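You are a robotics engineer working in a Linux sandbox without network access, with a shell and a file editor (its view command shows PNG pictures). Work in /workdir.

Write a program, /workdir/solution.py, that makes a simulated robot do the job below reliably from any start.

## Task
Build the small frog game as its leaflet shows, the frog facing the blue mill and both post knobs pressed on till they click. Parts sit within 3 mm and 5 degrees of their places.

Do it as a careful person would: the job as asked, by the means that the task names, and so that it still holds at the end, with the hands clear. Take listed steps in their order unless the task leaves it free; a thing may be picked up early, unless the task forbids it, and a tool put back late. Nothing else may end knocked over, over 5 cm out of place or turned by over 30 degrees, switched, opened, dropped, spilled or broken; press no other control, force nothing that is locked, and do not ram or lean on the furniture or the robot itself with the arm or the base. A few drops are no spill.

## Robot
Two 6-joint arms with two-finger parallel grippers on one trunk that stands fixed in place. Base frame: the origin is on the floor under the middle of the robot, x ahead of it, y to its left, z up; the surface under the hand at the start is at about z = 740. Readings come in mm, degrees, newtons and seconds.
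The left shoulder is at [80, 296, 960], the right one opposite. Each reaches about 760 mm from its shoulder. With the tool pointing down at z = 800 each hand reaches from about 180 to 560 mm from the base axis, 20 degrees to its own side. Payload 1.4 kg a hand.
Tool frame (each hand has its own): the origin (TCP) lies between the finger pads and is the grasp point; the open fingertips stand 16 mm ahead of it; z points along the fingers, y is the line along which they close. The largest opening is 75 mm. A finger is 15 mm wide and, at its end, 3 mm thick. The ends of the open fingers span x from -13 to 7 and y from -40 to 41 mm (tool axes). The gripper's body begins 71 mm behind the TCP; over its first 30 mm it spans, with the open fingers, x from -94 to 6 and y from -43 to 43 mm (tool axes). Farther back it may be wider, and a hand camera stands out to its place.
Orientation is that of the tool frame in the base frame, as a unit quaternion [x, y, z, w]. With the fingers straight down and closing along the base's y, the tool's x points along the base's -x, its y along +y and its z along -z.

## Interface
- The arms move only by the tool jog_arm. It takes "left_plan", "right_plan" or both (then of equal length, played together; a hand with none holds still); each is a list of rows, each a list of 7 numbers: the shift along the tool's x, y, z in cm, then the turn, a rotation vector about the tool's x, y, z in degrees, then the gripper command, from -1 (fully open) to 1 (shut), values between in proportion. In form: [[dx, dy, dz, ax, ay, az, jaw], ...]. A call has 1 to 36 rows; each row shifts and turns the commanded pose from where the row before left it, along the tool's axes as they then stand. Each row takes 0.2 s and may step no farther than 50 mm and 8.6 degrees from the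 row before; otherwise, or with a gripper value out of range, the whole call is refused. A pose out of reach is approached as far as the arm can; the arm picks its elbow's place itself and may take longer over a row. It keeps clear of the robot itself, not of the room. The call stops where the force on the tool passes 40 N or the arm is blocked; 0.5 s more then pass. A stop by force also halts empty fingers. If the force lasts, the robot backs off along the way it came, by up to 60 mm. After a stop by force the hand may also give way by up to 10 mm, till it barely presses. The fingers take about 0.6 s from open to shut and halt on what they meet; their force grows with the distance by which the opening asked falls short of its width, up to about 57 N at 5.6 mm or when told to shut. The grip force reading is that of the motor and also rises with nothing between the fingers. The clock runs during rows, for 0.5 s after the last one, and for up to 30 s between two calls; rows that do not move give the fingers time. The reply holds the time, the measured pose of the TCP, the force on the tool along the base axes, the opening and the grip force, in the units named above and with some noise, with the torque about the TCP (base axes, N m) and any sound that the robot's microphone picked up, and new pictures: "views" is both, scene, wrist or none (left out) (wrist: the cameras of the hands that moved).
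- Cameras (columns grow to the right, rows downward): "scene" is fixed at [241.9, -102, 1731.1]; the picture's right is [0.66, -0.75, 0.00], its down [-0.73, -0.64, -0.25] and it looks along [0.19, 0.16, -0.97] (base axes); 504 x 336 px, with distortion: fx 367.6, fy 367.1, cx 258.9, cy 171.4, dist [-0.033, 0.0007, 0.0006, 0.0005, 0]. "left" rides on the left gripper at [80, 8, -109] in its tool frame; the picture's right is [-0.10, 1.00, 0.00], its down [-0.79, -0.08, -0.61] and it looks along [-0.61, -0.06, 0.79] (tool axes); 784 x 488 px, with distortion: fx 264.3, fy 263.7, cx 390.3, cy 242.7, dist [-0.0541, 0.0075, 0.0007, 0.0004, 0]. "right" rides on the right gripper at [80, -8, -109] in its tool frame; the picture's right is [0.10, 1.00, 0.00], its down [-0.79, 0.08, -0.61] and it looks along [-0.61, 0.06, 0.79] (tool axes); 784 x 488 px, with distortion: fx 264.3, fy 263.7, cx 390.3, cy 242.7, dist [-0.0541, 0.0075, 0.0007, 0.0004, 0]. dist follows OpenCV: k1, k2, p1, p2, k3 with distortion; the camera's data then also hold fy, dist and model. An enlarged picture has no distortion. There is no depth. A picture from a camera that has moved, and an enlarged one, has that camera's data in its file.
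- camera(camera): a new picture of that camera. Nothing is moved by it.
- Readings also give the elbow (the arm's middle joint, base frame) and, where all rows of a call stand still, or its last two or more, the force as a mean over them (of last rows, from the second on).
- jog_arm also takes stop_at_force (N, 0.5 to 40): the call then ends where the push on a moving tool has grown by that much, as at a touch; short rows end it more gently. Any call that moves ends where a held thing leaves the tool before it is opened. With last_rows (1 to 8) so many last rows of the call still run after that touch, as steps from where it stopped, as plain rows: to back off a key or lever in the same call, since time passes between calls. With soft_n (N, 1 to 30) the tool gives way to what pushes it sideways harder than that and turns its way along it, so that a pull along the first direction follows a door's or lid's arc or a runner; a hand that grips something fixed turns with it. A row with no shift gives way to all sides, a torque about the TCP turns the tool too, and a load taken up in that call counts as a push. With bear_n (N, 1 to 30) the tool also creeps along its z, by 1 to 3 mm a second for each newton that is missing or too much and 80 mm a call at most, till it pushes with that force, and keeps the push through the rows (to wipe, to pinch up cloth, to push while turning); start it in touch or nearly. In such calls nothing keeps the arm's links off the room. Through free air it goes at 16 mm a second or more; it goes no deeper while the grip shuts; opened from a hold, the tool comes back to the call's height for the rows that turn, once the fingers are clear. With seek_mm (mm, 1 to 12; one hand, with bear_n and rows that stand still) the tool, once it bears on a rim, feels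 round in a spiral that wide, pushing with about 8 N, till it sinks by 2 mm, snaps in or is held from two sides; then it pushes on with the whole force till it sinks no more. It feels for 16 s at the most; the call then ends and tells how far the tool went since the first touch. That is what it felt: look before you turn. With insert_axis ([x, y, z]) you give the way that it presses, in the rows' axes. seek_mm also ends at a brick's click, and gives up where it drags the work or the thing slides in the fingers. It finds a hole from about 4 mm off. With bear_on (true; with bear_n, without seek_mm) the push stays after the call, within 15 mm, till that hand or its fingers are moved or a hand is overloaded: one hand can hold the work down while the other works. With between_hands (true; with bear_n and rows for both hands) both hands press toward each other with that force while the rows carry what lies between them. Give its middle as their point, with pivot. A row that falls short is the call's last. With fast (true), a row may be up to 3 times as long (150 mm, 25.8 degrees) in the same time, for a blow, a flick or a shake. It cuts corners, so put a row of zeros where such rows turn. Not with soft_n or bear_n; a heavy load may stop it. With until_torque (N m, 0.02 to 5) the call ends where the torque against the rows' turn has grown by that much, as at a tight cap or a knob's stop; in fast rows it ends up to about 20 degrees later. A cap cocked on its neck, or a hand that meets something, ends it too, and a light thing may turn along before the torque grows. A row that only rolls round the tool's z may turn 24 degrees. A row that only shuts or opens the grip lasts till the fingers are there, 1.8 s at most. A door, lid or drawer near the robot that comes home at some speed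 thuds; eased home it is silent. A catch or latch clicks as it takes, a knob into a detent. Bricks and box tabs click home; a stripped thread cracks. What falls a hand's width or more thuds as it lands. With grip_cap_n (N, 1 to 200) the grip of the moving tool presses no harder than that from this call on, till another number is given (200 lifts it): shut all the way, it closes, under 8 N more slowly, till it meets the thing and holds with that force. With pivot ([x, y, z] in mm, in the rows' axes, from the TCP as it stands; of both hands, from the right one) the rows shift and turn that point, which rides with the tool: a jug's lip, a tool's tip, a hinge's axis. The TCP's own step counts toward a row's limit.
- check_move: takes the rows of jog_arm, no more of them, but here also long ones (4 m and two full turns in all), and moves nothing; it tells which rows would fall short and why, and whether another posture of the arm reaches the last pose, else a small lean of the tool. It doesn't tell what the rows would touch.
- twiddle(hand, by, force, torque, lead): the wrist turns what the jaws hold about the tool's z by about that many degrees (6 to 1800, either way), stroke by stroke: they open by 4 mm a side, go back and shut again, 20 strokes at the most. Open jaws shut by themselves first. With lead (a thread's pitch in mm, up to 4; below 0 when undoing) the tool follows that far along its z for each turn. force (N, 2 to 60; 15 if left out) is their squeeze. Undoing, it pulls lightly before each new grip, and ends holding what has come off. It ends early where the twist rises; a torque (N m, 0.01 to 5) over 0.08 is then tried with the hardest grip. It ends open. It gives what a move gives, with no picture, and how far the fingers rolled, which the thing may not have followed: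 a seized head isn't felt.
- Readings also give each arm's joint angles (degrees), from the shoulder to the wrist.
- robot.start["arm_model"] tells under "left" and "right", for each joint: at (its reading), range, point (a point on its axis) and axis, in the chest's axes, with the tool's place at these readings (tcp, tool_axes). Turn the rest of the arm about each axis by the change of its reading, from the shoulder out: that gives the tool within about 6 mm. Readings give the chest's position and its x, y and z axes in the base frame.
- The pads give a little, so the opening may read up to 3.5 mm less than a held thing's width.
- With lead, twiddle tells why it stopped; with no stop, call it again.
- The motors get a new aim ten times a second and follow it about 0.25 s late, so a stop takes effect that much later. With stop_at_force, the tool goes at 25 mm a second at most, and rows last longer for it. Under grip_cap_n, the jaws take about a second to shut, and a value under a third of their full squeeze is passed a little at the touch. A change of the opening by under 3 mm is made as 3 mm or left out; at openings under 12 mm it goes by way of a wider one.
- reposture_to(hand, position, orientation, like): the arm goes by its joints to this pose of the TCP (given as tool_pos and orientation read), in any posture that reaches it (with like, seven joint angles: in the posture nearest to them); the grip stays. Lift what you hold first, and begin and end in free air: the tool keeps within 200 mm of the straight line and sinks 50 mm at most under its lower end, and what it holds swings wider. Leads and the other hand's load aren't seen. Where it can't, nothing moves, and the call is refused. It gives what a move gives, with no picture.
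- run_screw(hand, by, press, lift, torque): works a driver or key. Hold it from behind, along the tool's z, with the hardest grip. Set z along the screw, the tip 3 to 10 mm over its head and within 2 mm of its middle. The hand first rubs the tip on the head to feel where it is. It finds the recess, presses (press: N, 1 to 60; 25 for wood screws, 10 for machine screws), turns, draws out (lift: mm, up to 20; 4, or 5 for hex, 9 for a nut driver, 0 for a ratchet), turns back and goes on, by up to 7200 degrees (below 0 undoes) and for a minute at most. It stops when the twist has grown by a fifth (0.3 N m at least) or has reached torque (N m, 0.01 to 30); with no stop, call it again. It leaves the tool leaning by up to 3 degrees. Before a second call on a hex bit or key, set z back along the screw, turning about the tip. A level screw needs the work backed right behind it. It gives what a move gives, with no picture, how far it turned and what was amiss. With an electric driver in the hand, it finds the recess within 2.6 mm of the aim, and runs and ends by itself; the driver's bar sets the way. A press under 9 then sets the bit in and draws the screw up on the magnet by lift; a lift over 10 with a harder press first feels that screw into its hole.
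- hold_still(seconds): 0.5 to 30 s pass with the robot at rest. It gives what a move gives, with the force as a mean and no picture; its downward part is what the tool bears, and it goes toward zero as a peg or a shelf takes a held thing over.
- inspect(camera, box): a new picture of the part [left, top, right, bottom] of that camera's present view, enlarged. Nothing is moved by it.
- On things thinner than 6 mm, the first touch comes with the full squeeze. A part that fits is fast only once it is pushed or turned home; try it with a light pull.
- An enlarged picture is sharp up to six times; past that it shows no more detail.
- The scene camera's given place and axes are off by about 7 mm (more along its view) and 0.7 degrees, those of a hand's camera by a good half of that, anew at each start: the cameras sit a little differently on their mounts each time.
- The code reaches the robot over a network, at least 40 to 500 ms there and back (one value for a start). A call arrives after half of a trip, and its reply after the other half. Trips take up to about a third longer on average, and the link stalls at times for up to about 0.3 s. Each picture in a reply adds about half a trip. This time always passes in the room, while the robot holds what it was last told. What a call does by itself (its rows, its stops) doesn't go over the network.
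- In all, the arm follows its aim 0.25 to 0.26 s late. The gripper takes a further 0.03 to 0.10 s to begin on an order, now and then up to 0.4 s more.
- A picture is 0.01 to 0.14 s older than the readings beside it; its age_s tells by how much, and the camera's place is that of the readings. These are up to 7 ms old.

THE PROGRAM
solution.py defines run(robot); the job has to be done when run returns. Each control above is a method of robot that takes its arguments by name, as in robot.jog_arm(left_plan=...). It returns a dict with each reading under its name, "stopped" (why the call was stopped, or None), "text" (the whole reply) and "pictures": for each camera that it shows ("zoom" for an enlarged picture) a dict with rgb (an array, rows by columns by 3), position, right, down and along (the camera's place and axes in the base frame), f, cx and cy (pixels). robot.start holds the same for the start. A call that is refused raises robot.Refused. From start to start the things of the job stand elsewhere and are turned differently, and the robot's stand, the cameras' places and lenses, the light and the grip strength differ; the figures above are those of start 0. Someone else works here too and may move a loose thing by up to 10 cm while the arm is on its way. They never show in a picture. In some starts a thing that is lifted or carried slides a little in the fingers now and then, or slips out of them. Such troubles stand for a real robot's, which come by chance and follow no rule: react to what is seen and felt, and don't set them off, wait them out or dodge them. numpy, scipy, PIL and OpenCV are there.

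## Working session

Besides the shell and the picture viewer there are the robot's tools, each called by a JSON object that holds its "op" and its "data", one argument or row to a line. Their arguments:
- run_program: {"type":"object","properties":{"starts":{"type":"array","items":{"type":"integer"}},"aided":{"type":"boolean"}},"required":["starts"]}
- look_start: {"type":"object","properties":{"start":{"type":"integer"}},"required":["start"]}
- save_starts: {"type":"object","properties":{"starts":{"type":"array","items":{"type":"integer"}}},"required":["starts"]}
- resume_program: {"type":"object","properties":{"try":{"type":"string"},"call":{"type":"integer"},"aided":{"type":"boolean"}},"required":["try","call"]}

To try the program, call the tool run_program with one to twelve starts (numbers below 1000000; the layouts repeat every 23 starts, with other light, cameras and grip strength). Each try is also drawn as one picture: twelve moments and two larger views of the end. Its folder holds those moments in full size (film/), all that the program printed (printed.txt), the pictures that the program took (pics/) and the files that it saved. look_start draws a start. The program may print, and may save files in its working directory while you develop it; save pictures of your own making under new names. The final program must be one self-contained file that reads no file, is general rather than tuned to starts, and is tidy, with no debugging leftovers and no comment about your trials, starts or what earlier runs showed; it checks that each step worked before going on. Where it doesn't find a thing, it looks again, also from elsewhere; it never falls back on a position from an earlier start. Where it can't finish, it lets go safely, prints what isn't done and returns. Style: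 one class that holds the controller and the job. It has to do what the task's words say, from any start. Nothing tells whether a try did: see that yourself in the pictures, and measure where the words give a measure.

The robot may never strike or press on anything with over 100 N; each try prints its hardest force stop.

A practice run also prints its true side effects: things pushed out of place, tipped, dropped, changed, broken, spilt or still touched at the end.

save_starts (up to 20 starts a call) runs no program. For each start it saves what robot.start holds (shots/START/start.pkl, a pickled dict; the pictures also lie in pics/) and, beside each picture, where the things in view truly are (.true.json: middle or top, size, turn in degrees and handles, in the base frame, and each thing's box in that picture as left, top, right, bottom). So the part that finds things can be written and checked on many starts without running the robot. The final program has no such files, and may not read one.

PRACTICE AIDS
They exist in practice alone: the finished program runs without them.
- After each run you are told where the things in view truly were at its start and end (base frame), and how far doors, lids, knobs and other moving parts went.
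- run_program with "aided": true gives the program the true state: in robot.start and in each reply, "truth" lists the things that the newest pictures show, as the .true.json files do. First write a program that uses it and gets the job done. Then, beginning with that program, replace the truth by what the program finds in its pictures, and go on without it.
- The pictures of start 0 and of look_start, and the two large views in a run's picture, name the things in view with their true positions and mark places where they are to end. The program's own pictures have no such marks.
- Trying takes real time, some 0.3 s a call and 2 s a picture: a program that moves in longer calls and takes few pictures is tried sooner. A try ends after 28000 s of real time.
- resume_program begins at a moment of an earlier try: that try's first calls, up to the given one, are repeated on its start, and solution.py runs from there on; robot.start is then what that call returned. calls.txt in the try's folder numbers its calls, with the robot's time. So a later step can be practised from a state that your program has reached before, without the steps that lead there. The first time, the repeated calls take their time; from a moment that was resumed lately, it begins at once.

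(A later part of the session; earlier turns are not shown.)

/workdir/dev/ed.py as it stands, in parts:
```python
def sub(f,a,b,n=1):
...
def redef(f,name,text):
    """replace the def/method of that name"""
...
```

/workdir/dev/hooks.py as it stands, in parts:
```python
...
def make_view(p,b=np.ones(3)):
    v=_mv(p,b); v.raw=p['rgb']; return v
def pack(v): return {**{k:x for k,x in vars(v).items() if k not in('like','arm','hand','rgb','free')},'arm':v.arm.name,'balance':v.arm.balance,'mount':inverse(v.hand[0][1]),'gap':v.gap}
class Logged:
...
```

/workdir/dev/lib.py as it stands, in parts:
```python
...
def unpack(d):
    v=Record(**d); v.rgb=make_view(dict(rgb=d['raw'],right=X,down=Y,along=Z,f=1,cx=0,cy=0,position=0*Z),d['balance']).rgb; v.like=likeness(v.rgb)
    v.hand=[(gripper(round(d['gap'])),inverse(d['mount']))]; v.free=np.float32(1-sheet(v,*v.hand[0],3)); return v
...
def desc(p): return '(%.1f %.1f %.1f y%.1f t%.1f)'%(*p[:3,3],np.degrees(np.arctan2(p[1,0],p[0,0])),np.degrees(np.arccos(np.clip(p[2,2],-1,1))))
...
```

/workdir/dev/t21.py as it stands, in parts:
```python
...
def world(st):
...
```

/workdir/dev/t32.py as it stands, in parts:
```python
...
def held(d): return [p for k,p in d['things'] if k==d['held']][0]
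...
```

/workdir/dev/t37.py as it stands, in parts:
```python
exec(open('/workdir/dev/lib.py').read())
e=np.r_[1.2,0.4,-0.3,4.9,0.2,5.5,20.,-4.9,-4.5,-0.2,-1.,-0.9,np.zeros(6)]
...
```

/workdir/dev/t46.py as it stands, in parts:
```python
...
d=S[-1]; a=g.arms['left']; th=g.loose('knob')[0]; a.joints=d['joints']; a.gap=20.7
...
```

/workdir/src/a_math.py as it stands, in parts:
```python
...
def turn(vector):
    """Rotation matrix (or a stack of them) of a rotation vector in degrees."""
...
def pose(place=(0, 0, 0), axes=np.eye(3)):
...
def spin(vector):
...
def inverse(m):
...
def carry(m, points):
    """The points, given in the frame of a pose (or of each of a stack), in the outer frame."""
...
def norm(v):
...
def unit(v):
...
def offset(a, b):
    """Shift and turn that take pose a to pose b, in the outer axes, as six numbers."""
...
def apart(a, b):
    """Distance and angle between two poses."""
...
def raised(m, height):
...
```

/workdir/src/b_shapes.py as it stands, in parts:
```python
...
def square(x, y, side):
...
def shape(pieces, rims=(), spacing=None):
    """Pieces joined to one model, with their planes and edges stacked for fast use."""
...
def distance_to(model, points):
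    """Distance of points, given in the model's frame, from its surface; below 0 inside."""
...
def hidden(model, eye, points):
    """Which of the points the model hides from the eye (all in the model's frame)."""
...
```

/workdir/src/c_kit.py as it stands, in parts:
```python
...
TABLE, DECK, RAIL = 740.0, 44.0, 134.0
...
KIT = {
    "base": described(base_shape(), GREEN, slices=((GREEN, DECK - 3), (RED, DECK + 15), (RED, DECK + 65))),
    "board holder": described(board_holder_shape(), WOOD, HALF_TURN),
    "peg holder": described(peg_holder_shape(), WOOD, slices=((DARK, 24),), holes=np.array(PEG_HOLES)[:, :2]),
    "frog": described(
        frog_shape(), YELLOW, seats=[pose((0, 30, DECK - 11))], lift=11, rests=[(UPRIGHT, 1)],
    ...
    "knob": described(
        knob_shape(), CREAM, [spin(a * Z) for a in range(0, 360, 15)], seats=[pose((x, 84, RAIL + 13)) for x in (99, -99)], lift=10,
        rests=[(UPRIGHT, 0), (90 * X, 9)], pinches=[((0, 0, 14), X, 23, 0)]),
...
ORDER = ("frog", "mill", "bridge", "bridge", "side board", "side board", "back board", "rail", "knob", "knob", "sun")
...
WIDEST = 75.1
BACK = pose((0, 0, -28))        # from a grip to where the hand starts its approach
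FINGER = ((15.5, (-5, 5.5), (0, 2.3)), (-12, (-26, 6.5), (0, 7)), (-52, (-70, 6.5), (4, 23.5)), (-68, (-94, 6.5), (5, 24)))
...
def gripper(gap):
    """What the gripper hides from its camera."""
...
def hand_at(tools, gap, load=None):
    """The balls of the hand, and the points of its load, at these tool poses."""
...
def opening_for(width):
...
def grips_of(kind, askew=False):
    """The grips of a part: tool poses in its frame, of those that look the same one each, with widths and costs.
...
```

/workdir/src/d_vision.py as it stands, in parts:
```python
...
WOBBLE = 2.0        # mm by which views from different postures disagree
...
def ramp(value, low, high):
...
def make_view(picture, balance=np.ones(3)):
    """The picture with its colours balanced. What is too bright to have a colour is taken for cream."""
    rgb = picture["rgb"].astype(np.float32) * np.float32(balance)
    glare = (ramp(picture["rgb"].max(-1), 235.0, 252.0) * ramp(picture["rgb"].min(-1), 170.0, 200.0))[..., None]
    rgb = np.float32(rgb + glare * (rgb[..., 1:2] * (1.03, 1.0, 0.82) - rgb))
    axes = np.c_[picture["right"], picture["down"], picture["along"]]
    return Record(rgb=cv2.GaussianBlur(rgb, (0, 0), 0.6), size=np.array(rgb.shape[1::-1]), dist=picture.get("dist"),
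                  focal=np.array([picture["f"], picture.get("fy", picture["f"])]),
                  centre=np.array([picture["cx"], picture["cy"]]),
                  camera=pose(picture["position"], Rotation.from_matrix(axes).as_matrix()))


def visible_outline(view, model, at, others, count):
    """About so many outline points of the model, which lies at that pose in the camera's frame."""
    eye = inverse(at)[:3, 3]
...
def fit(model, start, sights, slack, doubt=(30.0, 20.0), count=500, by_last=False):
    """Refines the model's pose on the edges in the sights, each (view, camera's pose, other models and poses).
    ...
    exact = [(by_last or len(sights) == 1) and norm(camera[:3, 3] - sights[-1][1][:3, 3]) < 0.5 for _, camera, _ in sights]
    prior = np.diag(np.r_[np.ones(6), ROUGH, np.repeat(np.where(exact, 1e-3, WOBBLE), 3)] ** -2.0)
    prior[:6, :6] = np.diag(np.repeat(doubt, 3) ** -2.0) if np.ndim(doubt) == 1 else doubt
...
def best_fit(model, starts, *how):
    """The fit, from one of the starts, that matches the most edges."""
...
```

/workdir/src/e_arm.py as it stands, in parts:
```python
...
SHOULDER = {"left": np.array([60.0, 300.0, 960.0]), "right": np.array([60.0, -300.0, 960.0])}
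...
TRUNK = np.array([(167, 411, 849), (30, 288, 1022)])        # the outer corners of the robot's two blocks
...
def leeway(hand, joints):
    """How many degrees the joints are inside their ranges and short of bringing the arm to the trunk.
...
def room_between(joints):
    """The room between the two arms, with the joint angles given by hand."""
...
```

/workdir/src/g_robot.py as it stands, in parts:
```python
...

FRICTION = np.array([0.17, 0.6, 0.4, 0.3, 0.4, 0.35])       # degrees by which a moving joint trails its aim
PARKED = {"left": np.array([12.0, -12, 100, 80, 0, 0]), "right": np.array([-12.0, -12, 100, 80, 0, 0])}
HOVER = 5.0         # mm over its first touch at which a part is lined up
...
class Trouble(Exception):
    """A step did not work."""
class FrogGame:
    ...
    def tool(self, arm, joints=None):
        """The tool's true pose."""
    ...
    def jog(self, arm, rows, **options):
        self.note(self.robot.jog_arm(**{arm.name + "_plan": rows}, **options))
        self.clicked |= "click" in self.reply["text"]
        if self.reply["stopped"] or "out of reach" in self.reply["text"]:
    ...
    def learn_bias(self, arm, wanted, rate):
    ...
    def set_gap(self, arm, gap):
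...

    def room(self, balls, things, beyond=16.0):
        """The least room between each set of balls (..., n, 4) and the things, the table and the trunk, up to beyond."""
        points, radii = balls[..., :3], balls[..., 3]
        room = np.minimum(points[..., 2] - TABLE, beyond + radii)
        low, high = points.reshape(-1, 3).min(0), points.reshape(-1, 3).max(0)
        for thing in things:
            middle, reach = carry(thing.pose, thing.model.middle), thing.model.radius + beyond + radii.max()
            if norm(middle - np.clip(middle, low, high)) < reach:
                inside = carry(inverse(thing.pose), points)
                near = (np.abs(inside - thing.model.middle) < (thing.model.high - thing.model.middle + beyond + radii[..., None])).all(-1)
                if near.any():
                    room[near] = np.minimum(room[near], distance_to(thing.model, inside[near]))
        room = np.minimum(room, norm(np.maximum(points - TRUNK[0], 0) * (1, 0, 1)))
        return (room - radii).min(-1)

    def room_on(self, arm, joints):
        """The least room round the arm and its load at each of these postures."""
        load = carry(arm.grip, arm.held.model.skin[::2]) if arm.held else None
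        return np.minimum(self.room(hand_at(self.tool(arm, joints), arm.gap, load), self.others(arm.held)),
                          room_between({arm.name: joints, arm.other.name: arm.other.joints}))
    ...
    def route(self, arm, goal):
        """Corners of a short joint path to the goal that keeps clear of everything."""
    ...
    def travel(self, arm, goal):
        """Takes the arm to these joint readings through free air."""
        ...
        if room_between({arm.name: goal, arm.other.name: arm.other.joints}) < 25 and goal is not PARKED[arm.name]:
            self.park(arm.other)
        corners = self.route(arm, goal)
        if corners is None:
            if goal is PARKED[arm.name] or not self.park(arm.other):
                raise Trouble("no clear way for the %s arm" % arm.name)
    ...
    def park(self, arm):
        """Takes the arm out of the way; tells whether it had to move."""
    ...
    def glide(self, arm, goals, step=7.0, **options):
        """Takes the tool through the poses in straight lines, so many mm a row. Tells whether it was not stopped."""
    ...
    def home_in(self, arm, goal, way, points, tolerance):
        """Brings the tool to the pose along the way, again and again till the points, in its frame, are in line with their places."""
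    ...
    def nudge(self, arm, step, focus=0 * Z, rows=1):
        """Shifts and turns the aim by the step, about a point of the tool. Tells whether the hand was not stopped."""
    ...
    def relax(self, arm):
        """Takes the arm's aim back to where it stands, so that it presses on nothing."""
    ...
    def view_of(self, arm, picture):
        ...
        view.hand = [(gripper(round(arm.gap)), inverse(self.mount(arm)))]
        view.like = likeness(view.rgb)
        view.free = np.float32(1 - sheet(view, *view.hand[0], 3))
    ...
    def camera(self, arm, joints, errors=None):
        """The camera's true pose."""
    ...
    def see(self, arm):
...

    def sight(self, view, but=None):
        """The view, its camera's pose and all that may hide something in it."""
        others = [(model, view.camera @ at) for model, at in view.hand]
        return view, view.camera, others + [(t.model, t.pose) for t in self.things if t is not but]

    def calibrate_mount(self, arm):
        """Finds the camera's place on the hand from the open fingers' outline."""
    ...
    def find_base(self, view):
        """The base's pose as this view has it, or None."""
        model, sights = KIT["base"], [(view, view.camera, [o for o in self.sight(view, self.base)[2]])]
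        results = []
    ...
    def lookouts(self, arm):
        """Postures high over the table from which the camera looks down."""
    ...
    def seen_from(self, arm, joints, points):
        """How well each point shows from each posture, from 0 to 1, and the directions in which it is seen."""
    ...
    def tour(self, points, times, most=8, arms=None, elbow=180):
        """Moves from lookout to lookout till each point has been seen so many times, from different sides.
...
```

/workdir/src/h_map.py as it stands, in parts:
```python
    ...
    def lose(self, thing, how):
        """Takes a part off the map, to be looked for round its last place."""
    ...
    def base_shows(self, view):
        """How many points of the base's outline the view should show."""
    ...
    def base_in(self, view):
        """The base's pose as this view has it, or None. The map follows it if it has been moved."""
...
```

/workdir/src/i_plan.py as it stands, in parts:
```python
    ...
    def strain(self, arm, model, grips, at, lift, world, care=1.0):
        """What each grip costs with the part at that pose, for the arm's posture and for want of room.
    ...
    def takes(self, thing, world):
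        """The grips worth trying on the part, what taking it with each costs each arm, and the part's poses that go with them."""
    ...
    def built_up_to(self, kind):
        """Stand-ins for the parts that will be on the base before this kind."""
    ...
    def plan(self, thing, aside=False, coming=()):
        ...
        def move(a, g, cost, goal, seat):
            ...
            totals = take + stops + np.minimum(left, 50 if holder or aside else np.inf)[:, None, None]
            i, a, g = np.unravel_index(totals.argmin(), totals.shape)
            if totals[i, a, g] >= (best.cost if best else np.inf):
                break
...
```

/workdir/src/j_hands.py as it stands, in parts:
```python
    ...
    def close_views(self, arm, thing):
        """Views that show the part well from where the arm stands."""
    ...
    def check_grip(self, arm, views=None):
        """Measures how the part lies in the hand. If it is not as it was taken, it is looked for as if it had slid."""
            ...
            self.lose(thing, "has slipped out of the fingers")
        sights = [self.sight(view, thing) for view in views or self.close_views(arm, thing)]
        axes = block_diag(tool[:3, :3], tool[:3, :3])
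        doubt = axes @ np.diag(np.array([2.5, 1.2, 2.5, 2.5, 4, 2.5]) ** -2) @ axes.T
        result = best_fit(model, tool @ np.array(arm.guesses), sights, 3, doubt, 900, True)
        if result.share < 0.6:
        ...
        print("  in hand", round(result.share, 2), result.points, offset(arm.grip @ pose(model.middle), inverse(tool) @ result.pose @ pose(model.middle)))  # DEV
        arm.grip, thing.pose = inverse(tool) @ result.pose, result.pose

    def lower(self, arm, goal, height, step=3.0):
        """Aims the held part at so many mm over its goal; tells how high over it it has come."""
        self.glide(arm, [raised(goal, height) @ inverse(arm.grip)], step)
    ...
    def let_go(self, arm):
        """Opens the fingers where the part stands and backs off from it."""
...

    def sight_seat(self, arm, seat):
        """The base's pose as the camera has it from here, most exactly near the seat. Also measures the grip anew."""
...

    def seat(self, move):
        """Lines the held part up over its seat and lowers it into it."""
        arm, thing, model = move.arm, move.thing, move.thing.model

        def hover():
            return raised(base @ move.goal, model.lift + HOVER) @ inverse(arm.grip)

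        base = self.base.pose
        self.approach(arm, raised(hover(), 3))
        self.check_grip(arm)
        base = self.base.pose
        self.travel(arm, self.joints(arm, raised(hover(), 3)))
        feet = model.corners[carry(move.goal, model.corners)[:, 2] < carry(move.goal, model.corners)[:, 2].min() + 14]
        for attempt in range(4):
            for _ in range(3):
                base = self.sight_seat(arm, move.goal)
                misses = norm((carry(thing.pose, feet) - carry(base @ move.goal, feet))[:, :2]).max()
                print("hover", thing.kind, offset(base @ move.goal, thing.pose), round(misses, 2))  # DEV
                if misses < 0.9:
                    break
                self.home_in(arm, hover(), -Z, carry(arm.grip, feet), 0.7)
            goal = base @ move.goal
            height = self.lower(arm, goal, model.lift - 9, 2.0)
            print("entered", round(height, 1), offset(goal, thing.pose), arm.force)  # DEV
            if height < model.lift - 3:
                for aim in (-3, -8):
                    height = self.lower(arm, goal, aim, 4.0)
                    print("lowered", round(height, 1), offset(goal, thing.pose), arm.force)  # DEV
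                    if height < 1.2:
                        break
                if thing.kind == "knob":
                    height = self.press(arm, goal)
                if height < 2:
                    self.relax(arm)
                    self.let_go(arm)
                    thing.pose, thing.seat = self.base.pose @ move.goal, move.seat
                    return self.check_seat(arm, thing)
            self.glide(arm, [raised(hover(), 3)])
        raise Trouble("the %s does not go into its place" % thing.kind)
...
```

```bash
cd /workdir && cat src/b_shapes.py | sed -n 1,167p && sed -n 110,225p src/f_find.py
```

```text
# ---------------------------------------------------------------- shapes

GREEN, RED, YELLOW, BLUE, CREAM, WOOD, DARK, PLAIN = range(8)


def convex(points, colour, fillet=0.0):
    """The convex hull of the points as a piece: its face planes and the edges between them."""
    points = np.array(points, float)
    hull = ConvexHull(points)
    _, first, face = np.unique(hull.equations.round(4) + 0.0, axis=0, return_index=True, return_inverse=True)
    face, planes = face.ravel(), hull.equations[first]
    edges = np.array([(*sorted(np.delete(hull.simplices[i], k)), face[i], face[j])
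                      for i, beside in enumerate(hull.neighbors) for k, j in enumerate(beside) if face[i] < face[j]])
    return Record(points=points, planes=planes, colour=colour, fillet=fillet, oval=None, ends=points[edges[:, :2]],
                  sides=planes[edges[:, 2:], :3], triangles=points[hull.simplices])


def block(xs, ys, zs, colour, fillet=0.0, frame=np.eye(4)):
    return convex(carry(frame, list(itertools.product(xs, ys, zs))), colour, fillet)


def prism(outline, axis, ends, colour, fillet=0.0):
    """A convex outline drawn out along one axis."""
    return convex([np.insert(np.array(p, float), axis, end) for p in outline for end in ends], colour, fillet)


def ring(radius, count):
    angles = np.arange(count) * 2 * np.pi / count
    return radius * np.c_[np.cos(angles), np.sin(angles)]


def lathe(profile, axis, middle, colour, count=20):
    """A turned piece; the profile lists (radius, height along the axis)."""
    return convex([np.insert(p + middle, axis, height) for radius, height in profile for p in ring(radius, count)], colour)


def oval(middle, radii, colour):
    """An ellipsoid: a coarse hull stands for its body, while its outline is worked out exactly."""
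    ball = [(*p, np.sin(a)) for a in np.radians([-60, -30, 0, 30, 60]) for p in ring(np.cos(a), 10)] + [Z, -Z]
    piece = convex(np.array(ball) * radii + middle, colour)
    piece.oval, piece.ends, piece.sides = (np.array(middle, float), np.array(radii, float)), piece.ends[:0], piece.sides[:0]
    return piece


def loft(sections, colour):
    """Pieces between rectangular sections (z, xs, ys), without the edges at which they join."""
    pieces = [convex([(x, y, z) for z, xs, ys in pair for x in xs for y in ys], colour) for pair in zip(sections, sections[1:])]
    for piece in pieces:
        free = (np.abs(piece.sides[:, :, 2]).max(1) < 0.999) | (piece.ends[:, :, 2] == sections[0][0]).all(1)
        piece.ends, piece.sides = piece.ends[free], piece.sides[free]
    return pieces


def rim(outline, height, colour):
    """The rim of a hole in a top face; the outline runs anticlockwise."""
    a = np.c_[outline, np.full(len(outline), height)]
    b = np.roll(a, -1, 0)
    return Record(ends=np.stack([a, b], 1), sides=np.stack([a * 0 + Z, unit(np.cross(Z, b - a))], 1), colour=colour, fillet=0.0)


def square(x, y, side):
    return np.array([(-1, -1), (1, -1), (1, 1), (-1, 1)]) * side / 2 + (x, y)


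def shape(pieces, rims=(), spacing=None):
    """Pieces joined to one model, with their planes and edges stacked for fast use."""
    drawn = [*pieces, *rims]
    counts = [len(p.ends) for p in drawn]
    corners = np.vstack([p.points for p in pieces])
    low, high = corners.min(0), corners.max(0)
    return Record(pieces=pieces, corners=corners[ConvexHull(corners).vertices], low=low, high=high, middle=(low + high) / 2,
                  radius=norm(corners - (low + high) / 2).max(),
                  ends=np.vstack([p.ends for p in drawn]), sides=np.vstack([p.sides for p in drawn]),
                  colour=np.repeat([p.colour for p in drawn], counts), fillet=np.repeat([p.fillet for p in drawn], counts),
                  hole=np.repeat(np.arange(len(drawn)) >= len(pieces), counts),
                  balls=np.array([(*p.points.mean(0), norm(p.points - p.points.mean(0)).max()) for p in pieces]),
                  field=None, skin=skin_of(pieces, spacing) if spacing else None)


def depth_in(pieces, points):
    """How far the points lie outside the nearest piece, by its planes; below 0 inside."""
    return np.min([(points @ p.planes[:, :3].T + p.planes[:, 3]).max(-1) for p in pieces], 0)


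def skin_of(pieces, spacing):
    """Points spread over the pieces' outer surface, about so far apart, with their corners."""
    points = [p.points for p in pieces]
    for a, b, c in np.vstack([p.triangles for p in pieces]):
        count = int(max(norm(b - a), norm(c - a), norm(c - b)) / spacing * 1.5) + 1
        i, j = np.triu_indices(count + 1)
        points.append(a + np.outer(i / count, b - a) + np.outer((j - i) / count, c - a))
    points = np.vstack(points)
    points = points[depth_in(pieces, points) > -0.01]
    return points[np.unique(np.round(points / spacing + 0.13), axis=0, return_index=True)[1]]


def distance_to(model, points):
    """Distance of points, given in the model's frame, from its surface; below 0 inside."""
    if model.field is None:
        cell, low = max(1.0, model.radius / 75), model.low - 12
        grid = np.moveaxis(np.indices(np.ceil((model.high + 12 - low) / cell).astype(int) + 1, np.float32), 0, -1) * cell + low
        values = np.full(grid.shape[:3], 12.0, np.float32)
        for piece in model.pieces:
            near = tuple(map(slice, ((piece.points.min(0) - model.low) / cell).astype(int),
                             ((piece.points.max(0) + 12 - low) / cell).astype(int) + 2))
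            values[near] = np.minimum(values[near], depth_in([piece], grid[near]))
        far = (ndimage.distance_transform_edt(values > cell / 2) - 0.6) * cell
        model.field = Record(low=low, cell=cell, values=np.where(values > cell, np.maximum(values, far), values))
    field = model.field
    cells = (points - field.low) / field.cell
    inside = np.clip(cells, 0, np.array(field.values.shape) - 1)
    values = ndimage.map_coordinates(field.values, inside.reshape(-1, 3).T, order=1, mode="nearest").reshape(points.shape[:-1])
    return np.where(values > 0, np.maximum(np.hypot(values, norm(cells - inside) * field.cell),
                                           norm(points - np.clip(points, model.low, model.high))), values)


def hidden(model, eye, points):
    """Which of the points the model hides from the eye (all in the model's frame)."""
    rays = points - eye
    ways = unit(rays)
    to_balls = model.balls[:, :3] - eye
    passing = (to_balls ** 2).sum(1) - (ways @ to_balls.T) ** 2 < model.balls[:, 3] ** 2
    out = np.zeros(len(points), bool)
    for piece, near in zip(model.pieces, passing.T):
        which = np.flatnonzero(near & ~out)
        if len(which):
            slope = rays[which] @ piece.planes[:, :3].T
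            at = -(piece.planes[:, :3] @ eye + piece.planes[:, 3] + 0.08 + 0.33 * piece.fillet) / (slope + 1e-12)
            enter, leave = np.where(slope < 0, at, 0).max(1), np.where(slope < 0, 1, at).min(1)
            out[which] = enter < np.minimum(leave, 1)
    return out


def outline(model, eye, spacing):
    """Points on the edges that the model shows to the eye: outer contours, creases and hole rims."""
    facing = (model.sides * unit(eye - model.ends.mean(1))[:, None]).sum(2)
    bend = (model.sides[:, 0] * model.sides[:, 1]).sum(1)
    contour = (facing.max(1) > 0) & (facing.min(1) <= 0) & ~model.hole
    crease = (facing.min(1) > 0.08) & (bend < 0.6) & ~model.hole | model.hole & (facing[:, 0] > 0.15)
    edges = np.flatnonzero(contour | crease)
    spans = model.ends[edges, 1] - model.ends[edges, 0]
    lengths = norm(spans)
    counts = np.diff(np.round(np.r_[0, np.cumsum(lengths)] / spacing)).astype(int)
    k = np.repeat(np.arange(len(edges)), counts)
    shares = (np.arange(len(k)) - np.repeat(np.cumsum(counts) - counts, counts) + 0.5) / counts[k]
    e = edges[k]
    trim = np.minimum(model.fillet[e] / lengths[k], 0.3)
    points = model.ends[e, 0] + spans[k] * (trim + shares * (1 - 2 * trim))[:, None]
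    ridge = model.sides[e].sum(1)
    across = unit(np.cross(spans[k], points - eye))
    across *= np.sign((across * np.where(model.hole[e, None], model.sides[e, 1], ridge)).sum(1) + 1e-9)[:, None]
    points += model.fillet[e, None] * (np.where(contour[e, None], across, unit(ridge)) - ridge / (1 + bend[e, None]))
    found = [(points, across, model.colour[e], np.where(model.hole[e], 2, contour[e]))]
    for piece in model.pieces:
        if piece.oval:
            middle, radii = piece.oval
            toward = (eye - middle) / radii
            far = norm(toward)
            first = unit(np.cross(toward, (0.31, 0.57, 0.76)))
            count = max(6, int(2 * np.pi * radii.mean() / spacing))
            ball = toward / far ** 2 + ring(np.sqrt(max(1 - far ** -2, 0)), count) @ [first, np.cross(toward / far, first)]
            found.append((middle + ball * radii, unit(ball / radii), np.full(count, piece.colour), np.ones(count, int)))
    points, across, colours, kinds = (np.concatenate(column) for column in zip(*found))
    seen = ~hidden(model, eye, points)
    return Record(points=points[seen], across=across[seen], colour=colours[seen], kind=kinds[seen])

    scale = view.focal[0] * norm(inside) / inside[2] ** 2
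    middle = np.int32(project(view, inside)).tolist()
    near, far = (cv2.circle(np.zeros(view.rgb.shape[:2], np.uint8), middle, int(r * scale), 1, -1) for r in (radius / 4, radius))
    coarse = np.stack(np.meshgrid(*[np.arange(3.5, size, 8) for size in view.size]), -1)
    points = carry(camera, rays_of(view, coarse.reshape(-1, 2)) * (norm(inside) - 12))
    behind = np.any([hidden(model, carry(inverse(at), camera[:3, 3]), carry(inverse(at), points)) for model, at in others], 0)
    open_ = np.uint8(uncovered(view, covers)) & (1 - cv2.resize(np.uint8(behind).reshape(coarse.shape[:2]), view.size.tolist()))
    mask = np.uint8(cv2.GaussianBlur(colour_map(view, colour, scale), (0, 0), 0.4 * scale) > 0.45) & far & open_
    _, labels = cv2.connectedComponents(cv2.dilate(mask, np.ones((int(3 * scale) + 1,) * 2)))
    touching = np.bincount(labels[(near & mask) > 0], minlength=2)
    mask &= np.isin(labels, np.flatnonzero(touching > max(0.15 * touching.max(), 12 * scale ** 2)))
    return Record(view=view, camera=camera, mask=mask, open=open_, scale=scale)


def tangent_planes(blob):
    """Planes through the camera that touch the blob where it is open to view: unit normals and offsets."""
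    pixels = cv2.convexHull(cv2.findNonZero(blob.mask))[:, 0]
    rays = rays_of(blob.view, pixels) @ blob.camera[:3, :3].T
    middle = unit(rays.mean(0))
    first = unit(np.cross(middle, blob.camera[:3, 1]))
    ways = ring(1, 16) @ [first, np.cross(middle, first)]
    spans = (rays @ ways.T) / (rays @ middle)[:, None]
    free = cv2.erode(blob.open, np.ones((11, 11)), borderValue=0)[tuple(pixels[spans.argmax(0)].T[::-1])] > 0
    normals = unit(ways - spans.max(0)[:, None] * middle)[free]
    return normals, normals @ blob.camera[:3, 3]


def poses_within(model, blobs, near, turns, count):
    """The poses, among these turns, in which the model best fills the blobs."""
    planes = [tangent_planes(blob) for blob in blobs]
    normals, offsets = (np.concatenate(column) for column in zip(*planes))
    if len(normals) < 5:
        return []
    slopes = np.c_[normals, block_diag(*[normal for normal, _ in planes])]
    coloured = np.vstack([piece.points for piece in model.pieces if piece.colour == model.colour_of])
    size, corners = slopes.shape[1], np.float32(coloured[ConvexHull(coloured).vertices] - model.middle)
    prior = np.diag(np.r_[[0.004] * 3, [WOBBLE ** -2] * (size - 3)])
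    wanted = offsets - normals @ near - np.stack([(np.float32(normal @ turns) @ corners.T).max(1) for normal in normals], 1)
    weights = np.ones_like(wanted)
    for _ in range(3):
        shifts = np.linalg.solve((weights @ (slopes[:, :, None] * slopes[:, None]).reshape(-1, size * size)).reshape(-1, size, size)
                                 + prior, ((weights * wanted) @ slopes)[..., None])[..., 0]
        misses = wanted - shifts @ slopes.T
        weights = 1 / (1 + (misses / 2) ** 2)
    costs = np.log1p((misses / 1.5) ** 2).mean(1)
    best = np.argsort(costs)[:600]
    poses, costs, shifts = pose(near + shifts[best, :3], turns[best]) @ pose(-model.middle), costs[best], shifts[best]
    for k, blob in enumerate(blobs, 1):
        outside = cv2.distanceTransform(blob.open - blob.mask, cv2.DIST_L2, 3) / blob.scale
        points = carry(inverse(blob.camera) @ pose(shifts[:, 3 * k:3 * k + 3]) @ poses, model.skin[::len(model.skin) // 250 + 1])
        costs = costs + 3 * np.log1p(sample(outside, project(blob.view, points)) ** 2).mean(1) / len(blobs)
    chosen = []
    for k in np.argsort(costs):
        if len(chosen) < count and all(apart(poses[k], poses[j] @ model.same)[1].min() > 22 for j in chosen):
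            chosen.append(k)
    return list(poses[chosen])


def overlap(model, at, blob):
    """How well the model, at that pose, covers the blob and no more, from 0 to 1."""
    drawn = sheet(blob.view, model, inverse(blob.camera) @ at) & blob.open
    return (drawn & blob.mask).sum() / max((drawn | blob.mask).sum(), 1)


def recognise(model, point, blobs, sights, things):
    """The model's best fit to the blobs at the point, in any attitude; its merit tells how good that is.

    It should neither sink into the table nor float over it and the things.
    """
    level = np.array([turn(yaw * Z) @ turn(rest) for yaw in range(0, 360, 6) for rest, _ in model.rests])
    resting = poses_within(model, blobs, point, level, 3) + [pose(point - model.middle)]
    starts = poses_within(model, blobs, point, TURNS, 5) + resting + [settled(model, at, 30) for at in resting]
    results = [fit(model, start, sights, 6, count=300) for start in starts]
    for result in results:
        skin = carry(result.pose, model.skin)
        height = skin[:, 2].min() - TABLE
        afloat = min([height] + [distance_to(thing.model, carry(inverse(thing.pose), skin)).min() for thing in things])
        cover = np.mean([overlap(model, result.pose, blob) for blob in blobs])
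        result.merit = result.share * (0.3 + cover) / (1 + max(-height - 6, afloat - 6, 0) / 8)
    return max(results, key=lambda result: result.merit)


def shifted_to_match(view, model, at, reach):
    """The pose swung about the camera, by up to reach pixels, so that its outline best parts its colours from the rest."""
    line = visible_outline(view, model, inverse(view.camera) @ at, view.hand, 300)
    keep = (line.kind == 1) & (line.colour != PLAIN)
    if keep.sum() < 5:
        return at
    pixels, colours = project(view, line.points[keep]), line.colour[keep]
    normals = unit(project(view, line.points[keep] + 0.05 * line.across[keep]) - pixels)
    shifts = np.array(list(itertools.product(np.linspace(-reach, reach, 31), repeat=2)))
    inner, outer = (np.clip(pixels + shifts[:, None] + k * max(1, reach / 30) * normals, 0, view.size - 1).astype(int) for k in (-1.5, 2.5))
    gains = (view.like[inner[..., 1], inner[..., 0], colours] - view.like[outer[..., 1], outer[..., 0], colours]).sum(1)
    before, after = rays_of(view, pixels.mean(0) + [(0, 0), shifts[gains.argmax()]])
    return view.camera @ spin(np.degrees(np.cross(before, after))) @ inverse(view.camera) @ at


def levelled(at):
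    """The nearest pose that stands upright on the table."""
    return pose((*at[:2, 3], TABLE), turn(heading(at) * Z))


def settled(model, at, reach=5):
    """The pose, set on the table if the model is within reach of it."""
    height = carry(at, model.corners)[:, 2].min() - TABLE
    return raised(at, -height) if height < reach else at


def bare_table(views, things):
    """A mask, over the table's grid, of the wood that shows between the things and on which nothing unknown stands."""
    grid = table_grid(4.0)
    covers = [(thing.model, thing.pose) for thing in things]
    wood, seen = votes(views, [ramp(view.like[..., WOOD], 0, 0.3) for view in views], [uncovered(view, covers) for view in views], grid)
    feet = np.vstack([carry(thing.pose, thing.model.corners) for thing in things])
    inside = ((grid[..., :2] > feet[:, :2].min(0)) & (grid[..., :2] < feet[:, :2].max(0))).all(-1)
    return inside & (ndimage.median_filter(np.where(seen < 0.5, 1, wood), 5) > 0.3)
```

```bash
cd /workdir && cp -r src /tmp/src_backup_c && cat > /tmp/ed1.py <<'P'
exec(open('/workdir/dev/ed.py').read())
sub('g','np.array([0.17, 0.6, 0.4, 0.3, 0.4, 0.35])       #','np.array([0.19, 0.65, 0.48, 0.32, 0.29, 0.24])   #')
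redef('g','creep','')
sub('g','''self.clicked |= "click" in self.reply["text"]''','''self.clicked |= any(sound in str(self.reply.get("heard")) for sound in ("snap", "click"))''')
redef('g','room','''
    def room(self, balls, things, beyond=16.0):
        """The least room between each set of balls (..., n, 4) and the things, the table and the trunk, up to beyond."""
        columns = np.ascontiguousarray(balls.reshape(-1, 4).T)
        x, y, z, radii = columns
        to_trunk = np.hypot(np.maximum(x - TRUNK[0, 0], 0), np.maximum(z - TRUNK[0, 2], 0))
        room = np.minimum(np.minimum(z - TABLE, to_trunk), beyond + radii)
        lows, highs = columns[:3] - (radii + beyond), columns[:3] + (radii + beyond)
        lowest, highest = lows.min(1), highs.max(1)
        for thing in things:
            corners = carry(thing.pose, thing.model.corners)
            low, high = corners.min(0), corners.max(0)
            if (low < highest).all() and (high > lowest).all():
                near = np.flatnonzero(lows[2] < high[2])
                for k in range(2):
                    near = near[(lows[k, near] < high[k]) & (highs[k, near] > low[k])]
                room[near] = np.minimum(room[near], distance_to(thing.model, carry(inverse(thing.pose), columns[:3, near].T)))
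        return (room - radii).reshape(balls.shape[:-1]).min(-1)
''')
redef('g','room_on','''
    def room_on(self, arm, joints, gap=None):
        """The least room round the arm and its load at each of these postures, also while the fingers go to that gap."""
        load = carry(arm.grip, arm.held.model.skin[::2]) if arm.held else None
        gaps = [arm.gap] if gap is None else np.linspace(arm.gap, gap, 3)
        balls = np.concatenate([hand_at(self.tool(arm, joints), between_fingers, load) for between_fingers in gaps], -2)
        return np.minimum(self.room(balls, self.others(arm.held)), room_between({arm.name: joints, arm.other.name: arm.other.joints}))
''')
redef('g','sight','''
    def sight(self, view, but=None):
        """The view, its camera's pose and all that may hide something in it."""
        others = [(model, view.camera @ at) for model, at in view.hand]
        return view, view.camera, others + view.other_hand + [(t.model, t.pose) for t in self.things if t is not but]
''')
sub('g','''        view.like = likeness''','''        view.other_hand = [(gripper(round(arm.other.gap)), self.tool(arm.other))]
        view.like = likeness''')
sub('g','''[(view, view.camera, [o for o in self.sight(view, self.base)[2]])]''','''[self.sight(view, self.base)]''')
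sub('d','''np.repeat(np.where(exact, 1e-3, WOBBLE), 3)''','''np.repeat(np.where(exact, 1e-3, [view.wobble for view, _, _ in sights]), 3)''')
sub('d','''dist=picture.get("dist"),''','''dist=picture.get("dist"), wobble=WOBBLE,''')
sub('i','''            i, a, g = np.unravel_index(totals.argmin(), totals.shape)
''','''            sure = np.isin(np.arange(len(places)), list(checked))[:, None, None]
            i, a, g = np.unravel_index((totals - 0.15 * len(checked) * sure).argmin(), totals.shape)
''')
sub('c','range(0, 360, 15)], seats','range(0, 360, 20)], seats')

redef('j','approach','''
    def approach(self, arm, goal, gap=None):
        """Goes to where the goal can be looked at from a safe distance, with the fingers at that gap, and returns the view."""
        self.park(arm.other)
        if gap is not None and self.room_on(arm, arm.joints[None], gap)[0] > 12:
            gap = self.set_gap(arm, gap)
        inward = unit((SHOULDER[arm.name] - goal[:3, 3]) * (1, 1, 0))
        stands = self.joints(arm, np.array([pose(up * Z + back * inward) @ goal for up, back in (
            (70, 15), (70, 45), (45, 10), (45, 35), (70, 80), (25, 5), (25, 25), (100, 120), (10, 10))]))
        stands = stands[leeway(arm.name, stands) > 2]
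        stands = stands[self.room_on(arm, stands, gap) > 9] if len(stands) else stands
        self.travel(arm, stands[0] if len(stands) else self.joints(arm, goal))
        if gap is not None:
            self.set_gap(arm, gap)
        view, before = self.see(arm), self.base.pose
        if self.base_shows(view) > 60:
            self.base_in(view)
        if max(np.array(apart(before, self.base.pose)) / (8, 4)) > 1:
            raise Trouble("the base has been moved")
        return view
''')
sub('j','''        self.park(arm.other)
        self.set_gap(arm, opening_for(grip.width))
        views = [self.approach(arm, thing.pose @ grip.pose @ BACK)]
''','''        views = [self.approach(arm, thing.pose @ grip.pose @ BACK, opening_for(grip.width))]
''')
sub('j','''        for _ in range(3):
            if not self.glide(arm, [goal], 5):
                raise Trouble("the %s hand was stopped at the %s" % (arm.name, thing.kind))
            miss = apart(self.tool(arm), goal)[0]
            self.learn_bias(arm, self.joints(arm, goal), 0.6)
            if miss < 1.8:
                break
''','''        self.home_in(arm, goal, goal[:3, 2], [0 * Z], 1.8)
        miss = apart(self.tool(arm), goal)[0]  # DEV
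''')
sub('j','''        sights = [self.sight(view, thing) for view in views or self.close_views(arm, thing)]
''','''        sights = [self.sight(view, thing) for view in views or self.close_views(arm, thing)]
        slack = 3 if len(sights) == 1 else 8
''')
sub('j','''result = best_fit(model, tool @ np.array(arm.guesses), sights, 3, doubt, 900, True)''','''result = best_fit(model, tool @ np.array(arm.guesses), sights, slack, doubt, 900, True)''')
sub('j','''        arm.grip, thing.pose = inverse(tool) @ result.pose, result.pose
''','''        arm.grip, thing.pose = inverse(tool) @ result.pose, result.pose
        if len(sights) > 1 and result.share > 0.5:
            arm.guesses = [arm.grip]
''')
redef('j','lower','''
    def height(self, thing, goal):
        return (carry(thing.pose, thing.model.middle) - carry(goal, thing.model.middle))[2]

    def lower(self, arm, goal, height, step=3.0):
        """Aims the held part at so many mm over its goal; tells how high over it it has come."""
        self.glide(arm, [raised(goal, height) @ inverse(arm.grip)], step)
        return self.height(arm.held, goal)

    def push(self, arm, goal, height, times):
        """Pushes the held part down, a little harder each time and keeping it in line, till it clicks or is so near its goal.

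        Tells how high over the goal it then is.
        """
        thing, middle = arm.held, pose(arm.held.model.middle)
        for _ in range(times):
            step = offset(thing.pose @ middle, goal @ middle)
            if -step[2] < height or self.clicked or norm(step[3:]) > 6 or arm.force[2] > 32 or arm.adrift:
                break
            self.nudge(arm, np.r_[np.clip(0.6 * step[:2], -2, 2), -4.5, np.clip(0.5 * step[3:], -1, 1)], carry(arm.grip, thing.model.middle))
            print("  push", offset(goal @ middle, thing.pose @ middle), arm.force, self.clicked)  # DEV
        return self.height(thing, goal)
''')
redef('j','sight_seat','''
    def watch(self, arm):
        """Takes the other arm to where it sees the held board's face and the base. Returns that arm, or None."""
        other, thing = arm.other, arm.held
        joints = self.lookouts(other)
        points = np.vstack([carry(thing.pose, thing.model.corners), carry(self.base.pose, np.c_[square(0, 0, 180), [DECK] * 4])])
        quality, ways = self.seen_from(other, joints, points)
        gains = quality.mean(1) * ramp(np.abs(ways[:, :-4].mean(1) @ thing.pose[:3, 1]), 0.2, 0.6)
        for lower in (0, thing.model.lift + HOVER):
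            gains *= room_between({other.name: joints, arm.name: self.joints(arm, raised(self.tool(arm), -lower))}) > 45
        best, back = np.argsort(-gains)[:30], inverse(self.tool(arm))
        for k in best:
            eye = self.camera(other, joints[k])[:3, 3]
            gains[k] *= 1 - hidden(gripper(round(arm.gap)), carry(back, eye), carry(back @ thing.pose, thing.model.skin[::9])).mean()
        gains[best] *= self.room_on(other, joints[best]) > 15
        k = best[gains[best].argmax()]
        print("watch", round(gains[k], 2), self.camera(other, joints[k])[:3, 3])  # DEV
        if gains[k] < 0.1 or self.route(other, joints[k]) is None:
            return None
        self.travel(other, joints[k])
        return other

    def sight_base(self, arm, thing, watcher=None):
        """The base's pose as the arm's camera has it, most exactly near the part, and the views that show the part best."""
        wide = self.see(arm)
        close = self.close_views(arm, thing) if thing.model.radius < 50 else []
        at = self.base_in(wide)
        if at is None:
            raise Trouble("the base is not in sight")
        at = fit(self.base.model, at, [self.sight(view, self.base) for view in [wide] + close], 2, (3, 1), 1500, True).pose
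        side = watcher and self.see(watcher)
        seen = side and self.find_base(side)
        return at, ([] if seen is None else [tied(side, seen, at)]) + (close or [wide])
''')
redef('j','seat','''
    def seat(self, move):
        """Lines the held part up over its seat and lowers it into it. A side board comes up to the tall post from the front."""
        arm, thing, model = move.arm, move.thing, move.thing.model

        def hover(base, more=0):
            return raised(base @ move.goal, model.lift + HOVER + more) @ inverse(arm.grip)

        fronts = [pose(-mm * Y) for mm in ((14, 9, 5) if thing.kind == "side board" else ())]
        front = next((at for at in fronts if leeway(arm.name, self.joints(arm, hover(self.base.pose @ at, 3))) > 1), np.eye(4))
        self.approach(arm, hover(self.base.pose @ front, 3))
        self.check_grip(arm)
        self.travel(arm, self.joints(arm, hover(self.base.pose @ front, 3)))
        watcher = self.watch(arm) if "board" in thing.kind else None
        heights = carry(move.goal, model.corners)[:, 2]
        feet = model.corners[heights < heights.min() + 14]
        for shift in (0 * X, 0 * X, 1.5 * X, -1.5 * X, 1.5 * Y, -1.5 * Y):
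            for _ in range(3):
                base, views = self.sight_base(arm, thing, watcher)
                base = base @ pose(shift)
                self.check_grip(arm, views)
                miss = norm((carry(thing.pose, feet) - carry(base @ move.goal, feet))[:, :2]).max()
                print("hover", thing.kind, offset(base @ move.goal, thing.pose), round(miss, 2))  # DEV
                if miss > 0.9:
                    self.home_in(arm, hover(base), -Z, carry(arm.grip, feet), 0.8)
                if miss < 3.5:
                    break
            if self.insert(arm, base @ move.goal):
                self.relax(arm)
                self.let_go(arm)
                thing.pose, thing.seat = self.base.pose @ move.goal, move.seat
                base, views = self.sight_base(arm, thing, watcher)
                if not self.sits(thing, [tied(view, base, self.base.pose) for view in views]).well:
                    self.verify([thing])
                return
            self.glide(arm, [hover(base, 3)])
        raise Trouble("the %s does not go into its place" % thing.kind)
''')
redef('j','press','''
    def insert(self, arm, goal):
        """Lowers the held part into its seat, with a light push where it catches; a knob is pressed on till it clicks.

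        Tells whether it is home. A board may be left to slide down the last bit.
        """
        thing, lift = arm.held, arm.held.model.lift
        self.clicked = False
        self.lower(arm, goal, lift - 9, 2.0)
        print("entered", offset(goal, thing.pose), arm.force)  # DEV
        if self.push(arm, goal, lift - 4, 3) > lift - 4:
            return False
        self.lower(arm, goal, -3, 4.0)
        print("lowered", offset(goal, thing.pose), arm.force)  # DEV
        if thing.kind == "knob":
            self.push(arm, goal, -9, 18)
            return self.clicked
        return self.push(arm, goal, 1.2, 3) < (6 if "board" in thing.kind else 2.5)
''')
redef('j','check_seat','''
    def sits(self, thing, views):
        """The seated part's fit to the views, and whether that shows it well in its place. The mill is free to turn."""
        model, sights, middle = thing.model, [self.sight(view, thing) for view in views], pose(thing.model.middle)
        turns = spin(np.outer((0, 22, 45, 68) if thing.kind == "mill" else (0,), X))
        result = best_fit(model, thing.pose @ middle @ turns @ inverse(middle), sights, 4, (3, 4), 900)
        if result.share < 0.45:
            lifted = best_fit(model, [raised(thing.pose, model.lift * share) for share in (0.5, 1)], sights, 6, (6, 8), 900)
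            result = lifted if lifted.score > 1.3 * result.score else result
        axis = 0 if thing.kind == "mill" else 2
        shift, lean = apart(thing.pose @ middle, result.pose @ middle)[0], np.degrees(norm(thing.pose[:3, axis] - result.pose[:3, axis]))
        result.well = result.share > 0.25 and shift < 3 and lean < 5
        print("sits", thing.kind, result.well, round(result.share, 2), result.points, offset(thing.pose @ middle, result.pose @ middle))  # DEV
        return result

    def verify(self, things):
        """Looks at these seated parts from two sides. One that is out of its place is loose again, or lost."""
        views = [[] for _ in things]
        for arm, quality in self.tour(np.array([carry(thing.pose, thing.model.middle) for thing in things]), 2, most=4):
            wide = self.see(arm)
            base = self.base_in(wide)
            for thing, seen in itertools.compress(zip(things, views), (quality > 0.15) & (base is not None)):
                seen += [tied(view, base, self.base.pose) for view in (self.close_views(arm, thing) if thing.model.radius < 50 else [wide])]
        for thing, seen in zip(things, views):
            result = self.sits(thing, seen) if seen else None
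            if result and result.points > 40 and not result.well:
                if result.share < 0.25:
                    self.lose(thing, "is not in its place")
                thing.pose, thing.seat = result.pose, None
                raise Trouble("the %s does not sit right" % thing.kind)
''')
sub('d','''def visible_outline(''','''def tied(view, seen, at):
    """The view, with its camera moved so that what it shows at the pose seen comes to lie at the other pose."""
    return Record(**{**vars(view), "camera": at @ inverse(seen) @ view.camera, "wobble": 0.4})


def visible_outline(''')
sub('j','''        self.park(arm.other)
        self.set_gap(arm, 0)
        self.approach(arm, raised(self.base.pose @ hook, 30))
''','''        self.approach(arm, raised(self.base.pose @ hook, 30), 0)
''')
P
python3 /tmp/ed1.py && python3 - <<'P'
s=open('/workdir/dev/lib.py').read()
s=s.replace("v=Record(**d); v.rgb=make_view(dict(rgb=d['raw']","v=Record(**{'wobble':2.0,**d}); v.other_hand=[(gripper(g_),t_) for g_,t_ in d.get('oh',[])]; v.rgb=make_view(dict(rgb=d['raw']")
open('/workdir/dev/lib.py','w').write(s)
s=open('/workdir/dev/hooks.py').read()
s=s.replace("if k not in('like','arm','hand','rgb','free')},","if k not in('like','arm','hand','other_hand','rgb','free')},'oh':[(round(v.arm.other.gap),v.other_hand[0][1])],")
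open('/workdir/dev/hooks.py','w').write(s)
P
export OMP_NUM_THREADS=1; time python3 dev/t46.py 2>&1 | cut -c1-160 | head -30
```

```text
(488.0 244.0 740.0 y-27.2 t0.0) 9 3.0 [1.83]
(300.0 52.0 740.0 y-88.8 t0.0) 4 3.0 [1.83]
(476.0 -344.0 740.0 y93.2 t0.0) 0 3.0 [inf]
(np.float64(6.153695824091216), '(296.0 -28.0 740.0 y166.6 t0.0)')
         761451 function calls in 2.824 seconds

   Ordered by: cumulative time
   List reduced from 254 to 8 due to restriction <8>

   ncalls  tottime  percall  cumtime  percall filename:lineno(function)
        1    0.026    0.026    2.824    2.824 robot:629(plan)
        7    0.000    0.000    1.159    0.166 robot:646(strains)
       21    0.013    0.001    1.159    0.055 robot:565(strain)
     1572    0.152    0.000    0.871    0.001 src/b_shapes.py:98(distance_to)
        1    0.041    0.041    0.852    0.852 robot:608(resting_places)
       33    0.025    0.001    0.815    0.025 src/e_arm.py:100(ease)
      188    0.393    0.002    0.753    0.004 robot:121(room)
       99    0.014    0.000    0.483    0.005 src/e_arm.py:90(readings_for)


135 4590
real	0m7.177s
user	0m5.985s
sys	0m0.991s
```

```bash
cd /workdir && export OMP_NUM_THREADS=1 && cat > dev/t47.py <<'P'
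exec(open('dev/t21.py').read().split("if __name__")[0])
def seatcost(g,kind,world):
    m=KIT[kind]; gr=grips_of(kind); w=world+g.built_up_to(kind)
    return max(min((g.strain(a,m,gr,g.base.pose@s,m.lift+HOVER+3,w)[0]+gr.cost).min() for a in g.arms.values()) for s in m.seats)
for st in map(int,sys.argv[1:]):
    g=world(st); b0=g.base.pose; t0=time.time()
    print(st,desc(b0))
    for sh in (0,25,45):
        g.base.pose=pose(-sh*X)@b0; out=[]
        for t in g.things:
            if t is g.base: continue
            pts=carry(inverse(g.base.pose)@t.pose,t.model.skin if t.model.skin is not None else t.model.corners); d=distance_to(g.base.model,pts).min()
            if d<10: out.append('[%s near %.0f]'%(t.kind,d))
            elif t.kind in ORDER:
                c=g.takes(t,g.others(t)).take.min()
                if c>4.5: out.append('%s(%d,%d) %.1f'%(t.kind,*t.pose[:2,3],c))
        for k in dict.fromkeys(ORDER):
            c=seatcost(g,k,[t for t in g.things if t.kind not in ORDER])
            if c>2.5: out.append('seat %s %.1f'%(k,c))
        print('   ',sh,'; '.join(out),'%.0fs'%(time.time()-t0),flush=True)
P
(python3 dev/t47.py 0 1 2 3 4 5 6 7 8 9 10 11 > /tmp/a.txt 2>&1 &  python3 dev/t47.py 12 13 14 15 16 17 18 19 20 21 22 > /tmp/b.txt 2>&1; wait); cat /tmp/a.txt /tmp/b.txt
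```

```text
0 (455.0 20.0 740.0 y-90.0 t0.0)
    0 knob(584,109) inf 15s
    25 [bridge near -6] 17s
    45 [bridge near -12]; [rail near -1] 19s
1 (455.0 -80.0 740.0 y-90.0 t0.0)
    0 knob(595,32) 5.2 3s
    25 [frog near -3]; [rail near -3] 6s
    45 [frog near -8]; [rail near -13] 7s
2 (399.0 40.0 740.0 y-90.0 t0.0)
    0  2s
    25 [rail near 5] 4s
    45 [rail near -7] 6s
3 (476.0 -19.0 740.0 y88.0 t0.0)
    0  2s
    25 [sun near 3] 3s
    45 [sun near -12] 5s
4 (470.0 -27.0 740.0 y-95.0 t0.0)
    0  2s
    25  3s
    45  5s
5 (467.0 -92.0 740.0 y-96.0 t0.0)
    0  2s
    25  3s
    45 rail(298,-87) inf 5s
6 (446.0 58.0 740.0 y-94.0 t0.0)
    0  2s
    25 [rail near -3] 4s
    45 [rail near -13] 5s
7 (403.0 26.0 740.0 y-94.0 t0.0)
    0 rail(253,75) inf 2s
    25 rail(253,75) inf 4s
    45 [bridge near -4]; [rail near -3] 5s
8 (467.0 -70.0 740.0 y-95.0 t0.0)
    0 [sun near 7] 8s
    25 [rail near -3]; [sun near 5] 11s
    45 [rail near -13]; [sun near 3] 13s
9 (405.0 70.0 740.0 y-90.0 t0.0)
    0  3s
    25 [bridge near -6]; [rail near 6]; knob(214,84) 7.7 5s
    45 [bridge near -14]; bridge(225,185) 6.0; [rail near -6]; knob(214,84) inf 15s
10 (451.0 -151.0 740.0 y180.0 t0.0)
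    0  2s
    25 [rail near -1] 4s
    45 [rail near -13] 6s
11 (505.0 20.0 740.0 y-90.0 t0.0)
    0 mill(646,-91) 6.1; sun(584,-108) inf; seat back board inf 3s
    25 mill(646,-91) 5.4; [rail near -1]; sun(584,-108) 6.2; seat back board 4.6 7s
    45 [rail near -12]; sun(584,-108) 6.2 9s
12 (472.0 -83.0 740.0 y-89.0 t0.0)
    0 seat back board 2.7 6s
    25 [rail near 9] 8s
    45 [rail near -3] 10s
13 (455.0 20.0 740.0 y-90.0 t0.0)
    0  2s
    25 [rail near 3] 3s
    45 [rail near -9] 5s
14 (498.0 0.0 740.0 y-89.0 t0.0)
    0 mill(640,-27) inf; seat back board inf 4s
    25 mill(640,-27) 7.5; [rail near -3]; seat back board 2.8 7s
    45 [rail near -13] 8s
15 (450.0 -111.0 740.0 y-91.0 t0.0)
    0  3s
    25 [rail near 0] 4s
    45 [rail near -11] 12s
16 (432.0 -98.0 740.0 y176.0 t0.0)
    0 bridge(200,-250) inf 2s
    25 bridge(200,-250) inf 4s
    45 bridge(200,-250) inf; [rail near -2] 6s
17 (466.0 -96.0 740.0 y-1.0 t0.0)
    0  2s
    25 [rail near -1] 4s
    45 [rail near -13] 6s
18 (555.0 20.0 740.0 y-90.0 t0.0)
    0 [bridge near 5]; sun(702,-15) inf; seat back board inf; seat rail 5.0 7s
    25 [bridge near -9]; sun(702,-15) 8.1; seat back board inf 9s
    45 [bridge near -12]; [rail near 3]; sun(702,-15) 7.7; seat back board inf 11s
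19 (466.0 1.0 740.0 y-93.0 t0.0)
    0 knob(598,61) inf 4s
    25 [frog near 9]; knob(598,61) inf 7s
    45 [frog near -6]; [rail near -3] 10s
20 (505.0 -80.0 740.0 y-90.0 t0.0)
    0 bridge(647,-138) 9.2; seat back board inf 2s
    25 [bridge near -6]; rail(362,-80) inf; seat back board 4.8 4s
    45 [bridge near -14]; [rail near -1] 6s
21 (451.0 -34.0 740.0 y-80.0 t0.0)
    0  2s
    25 [rail near 8] 4s
    45 [rail near -4] 5s
22 (455.0 -130.0 740.0 y-90.0 t0.0)
    0 [bridge near 4]; knob(590,-48) inf 3s
    25 [bridge near -12] 5s
    45 [bridge near -12]; [rail near -1] 6s
```

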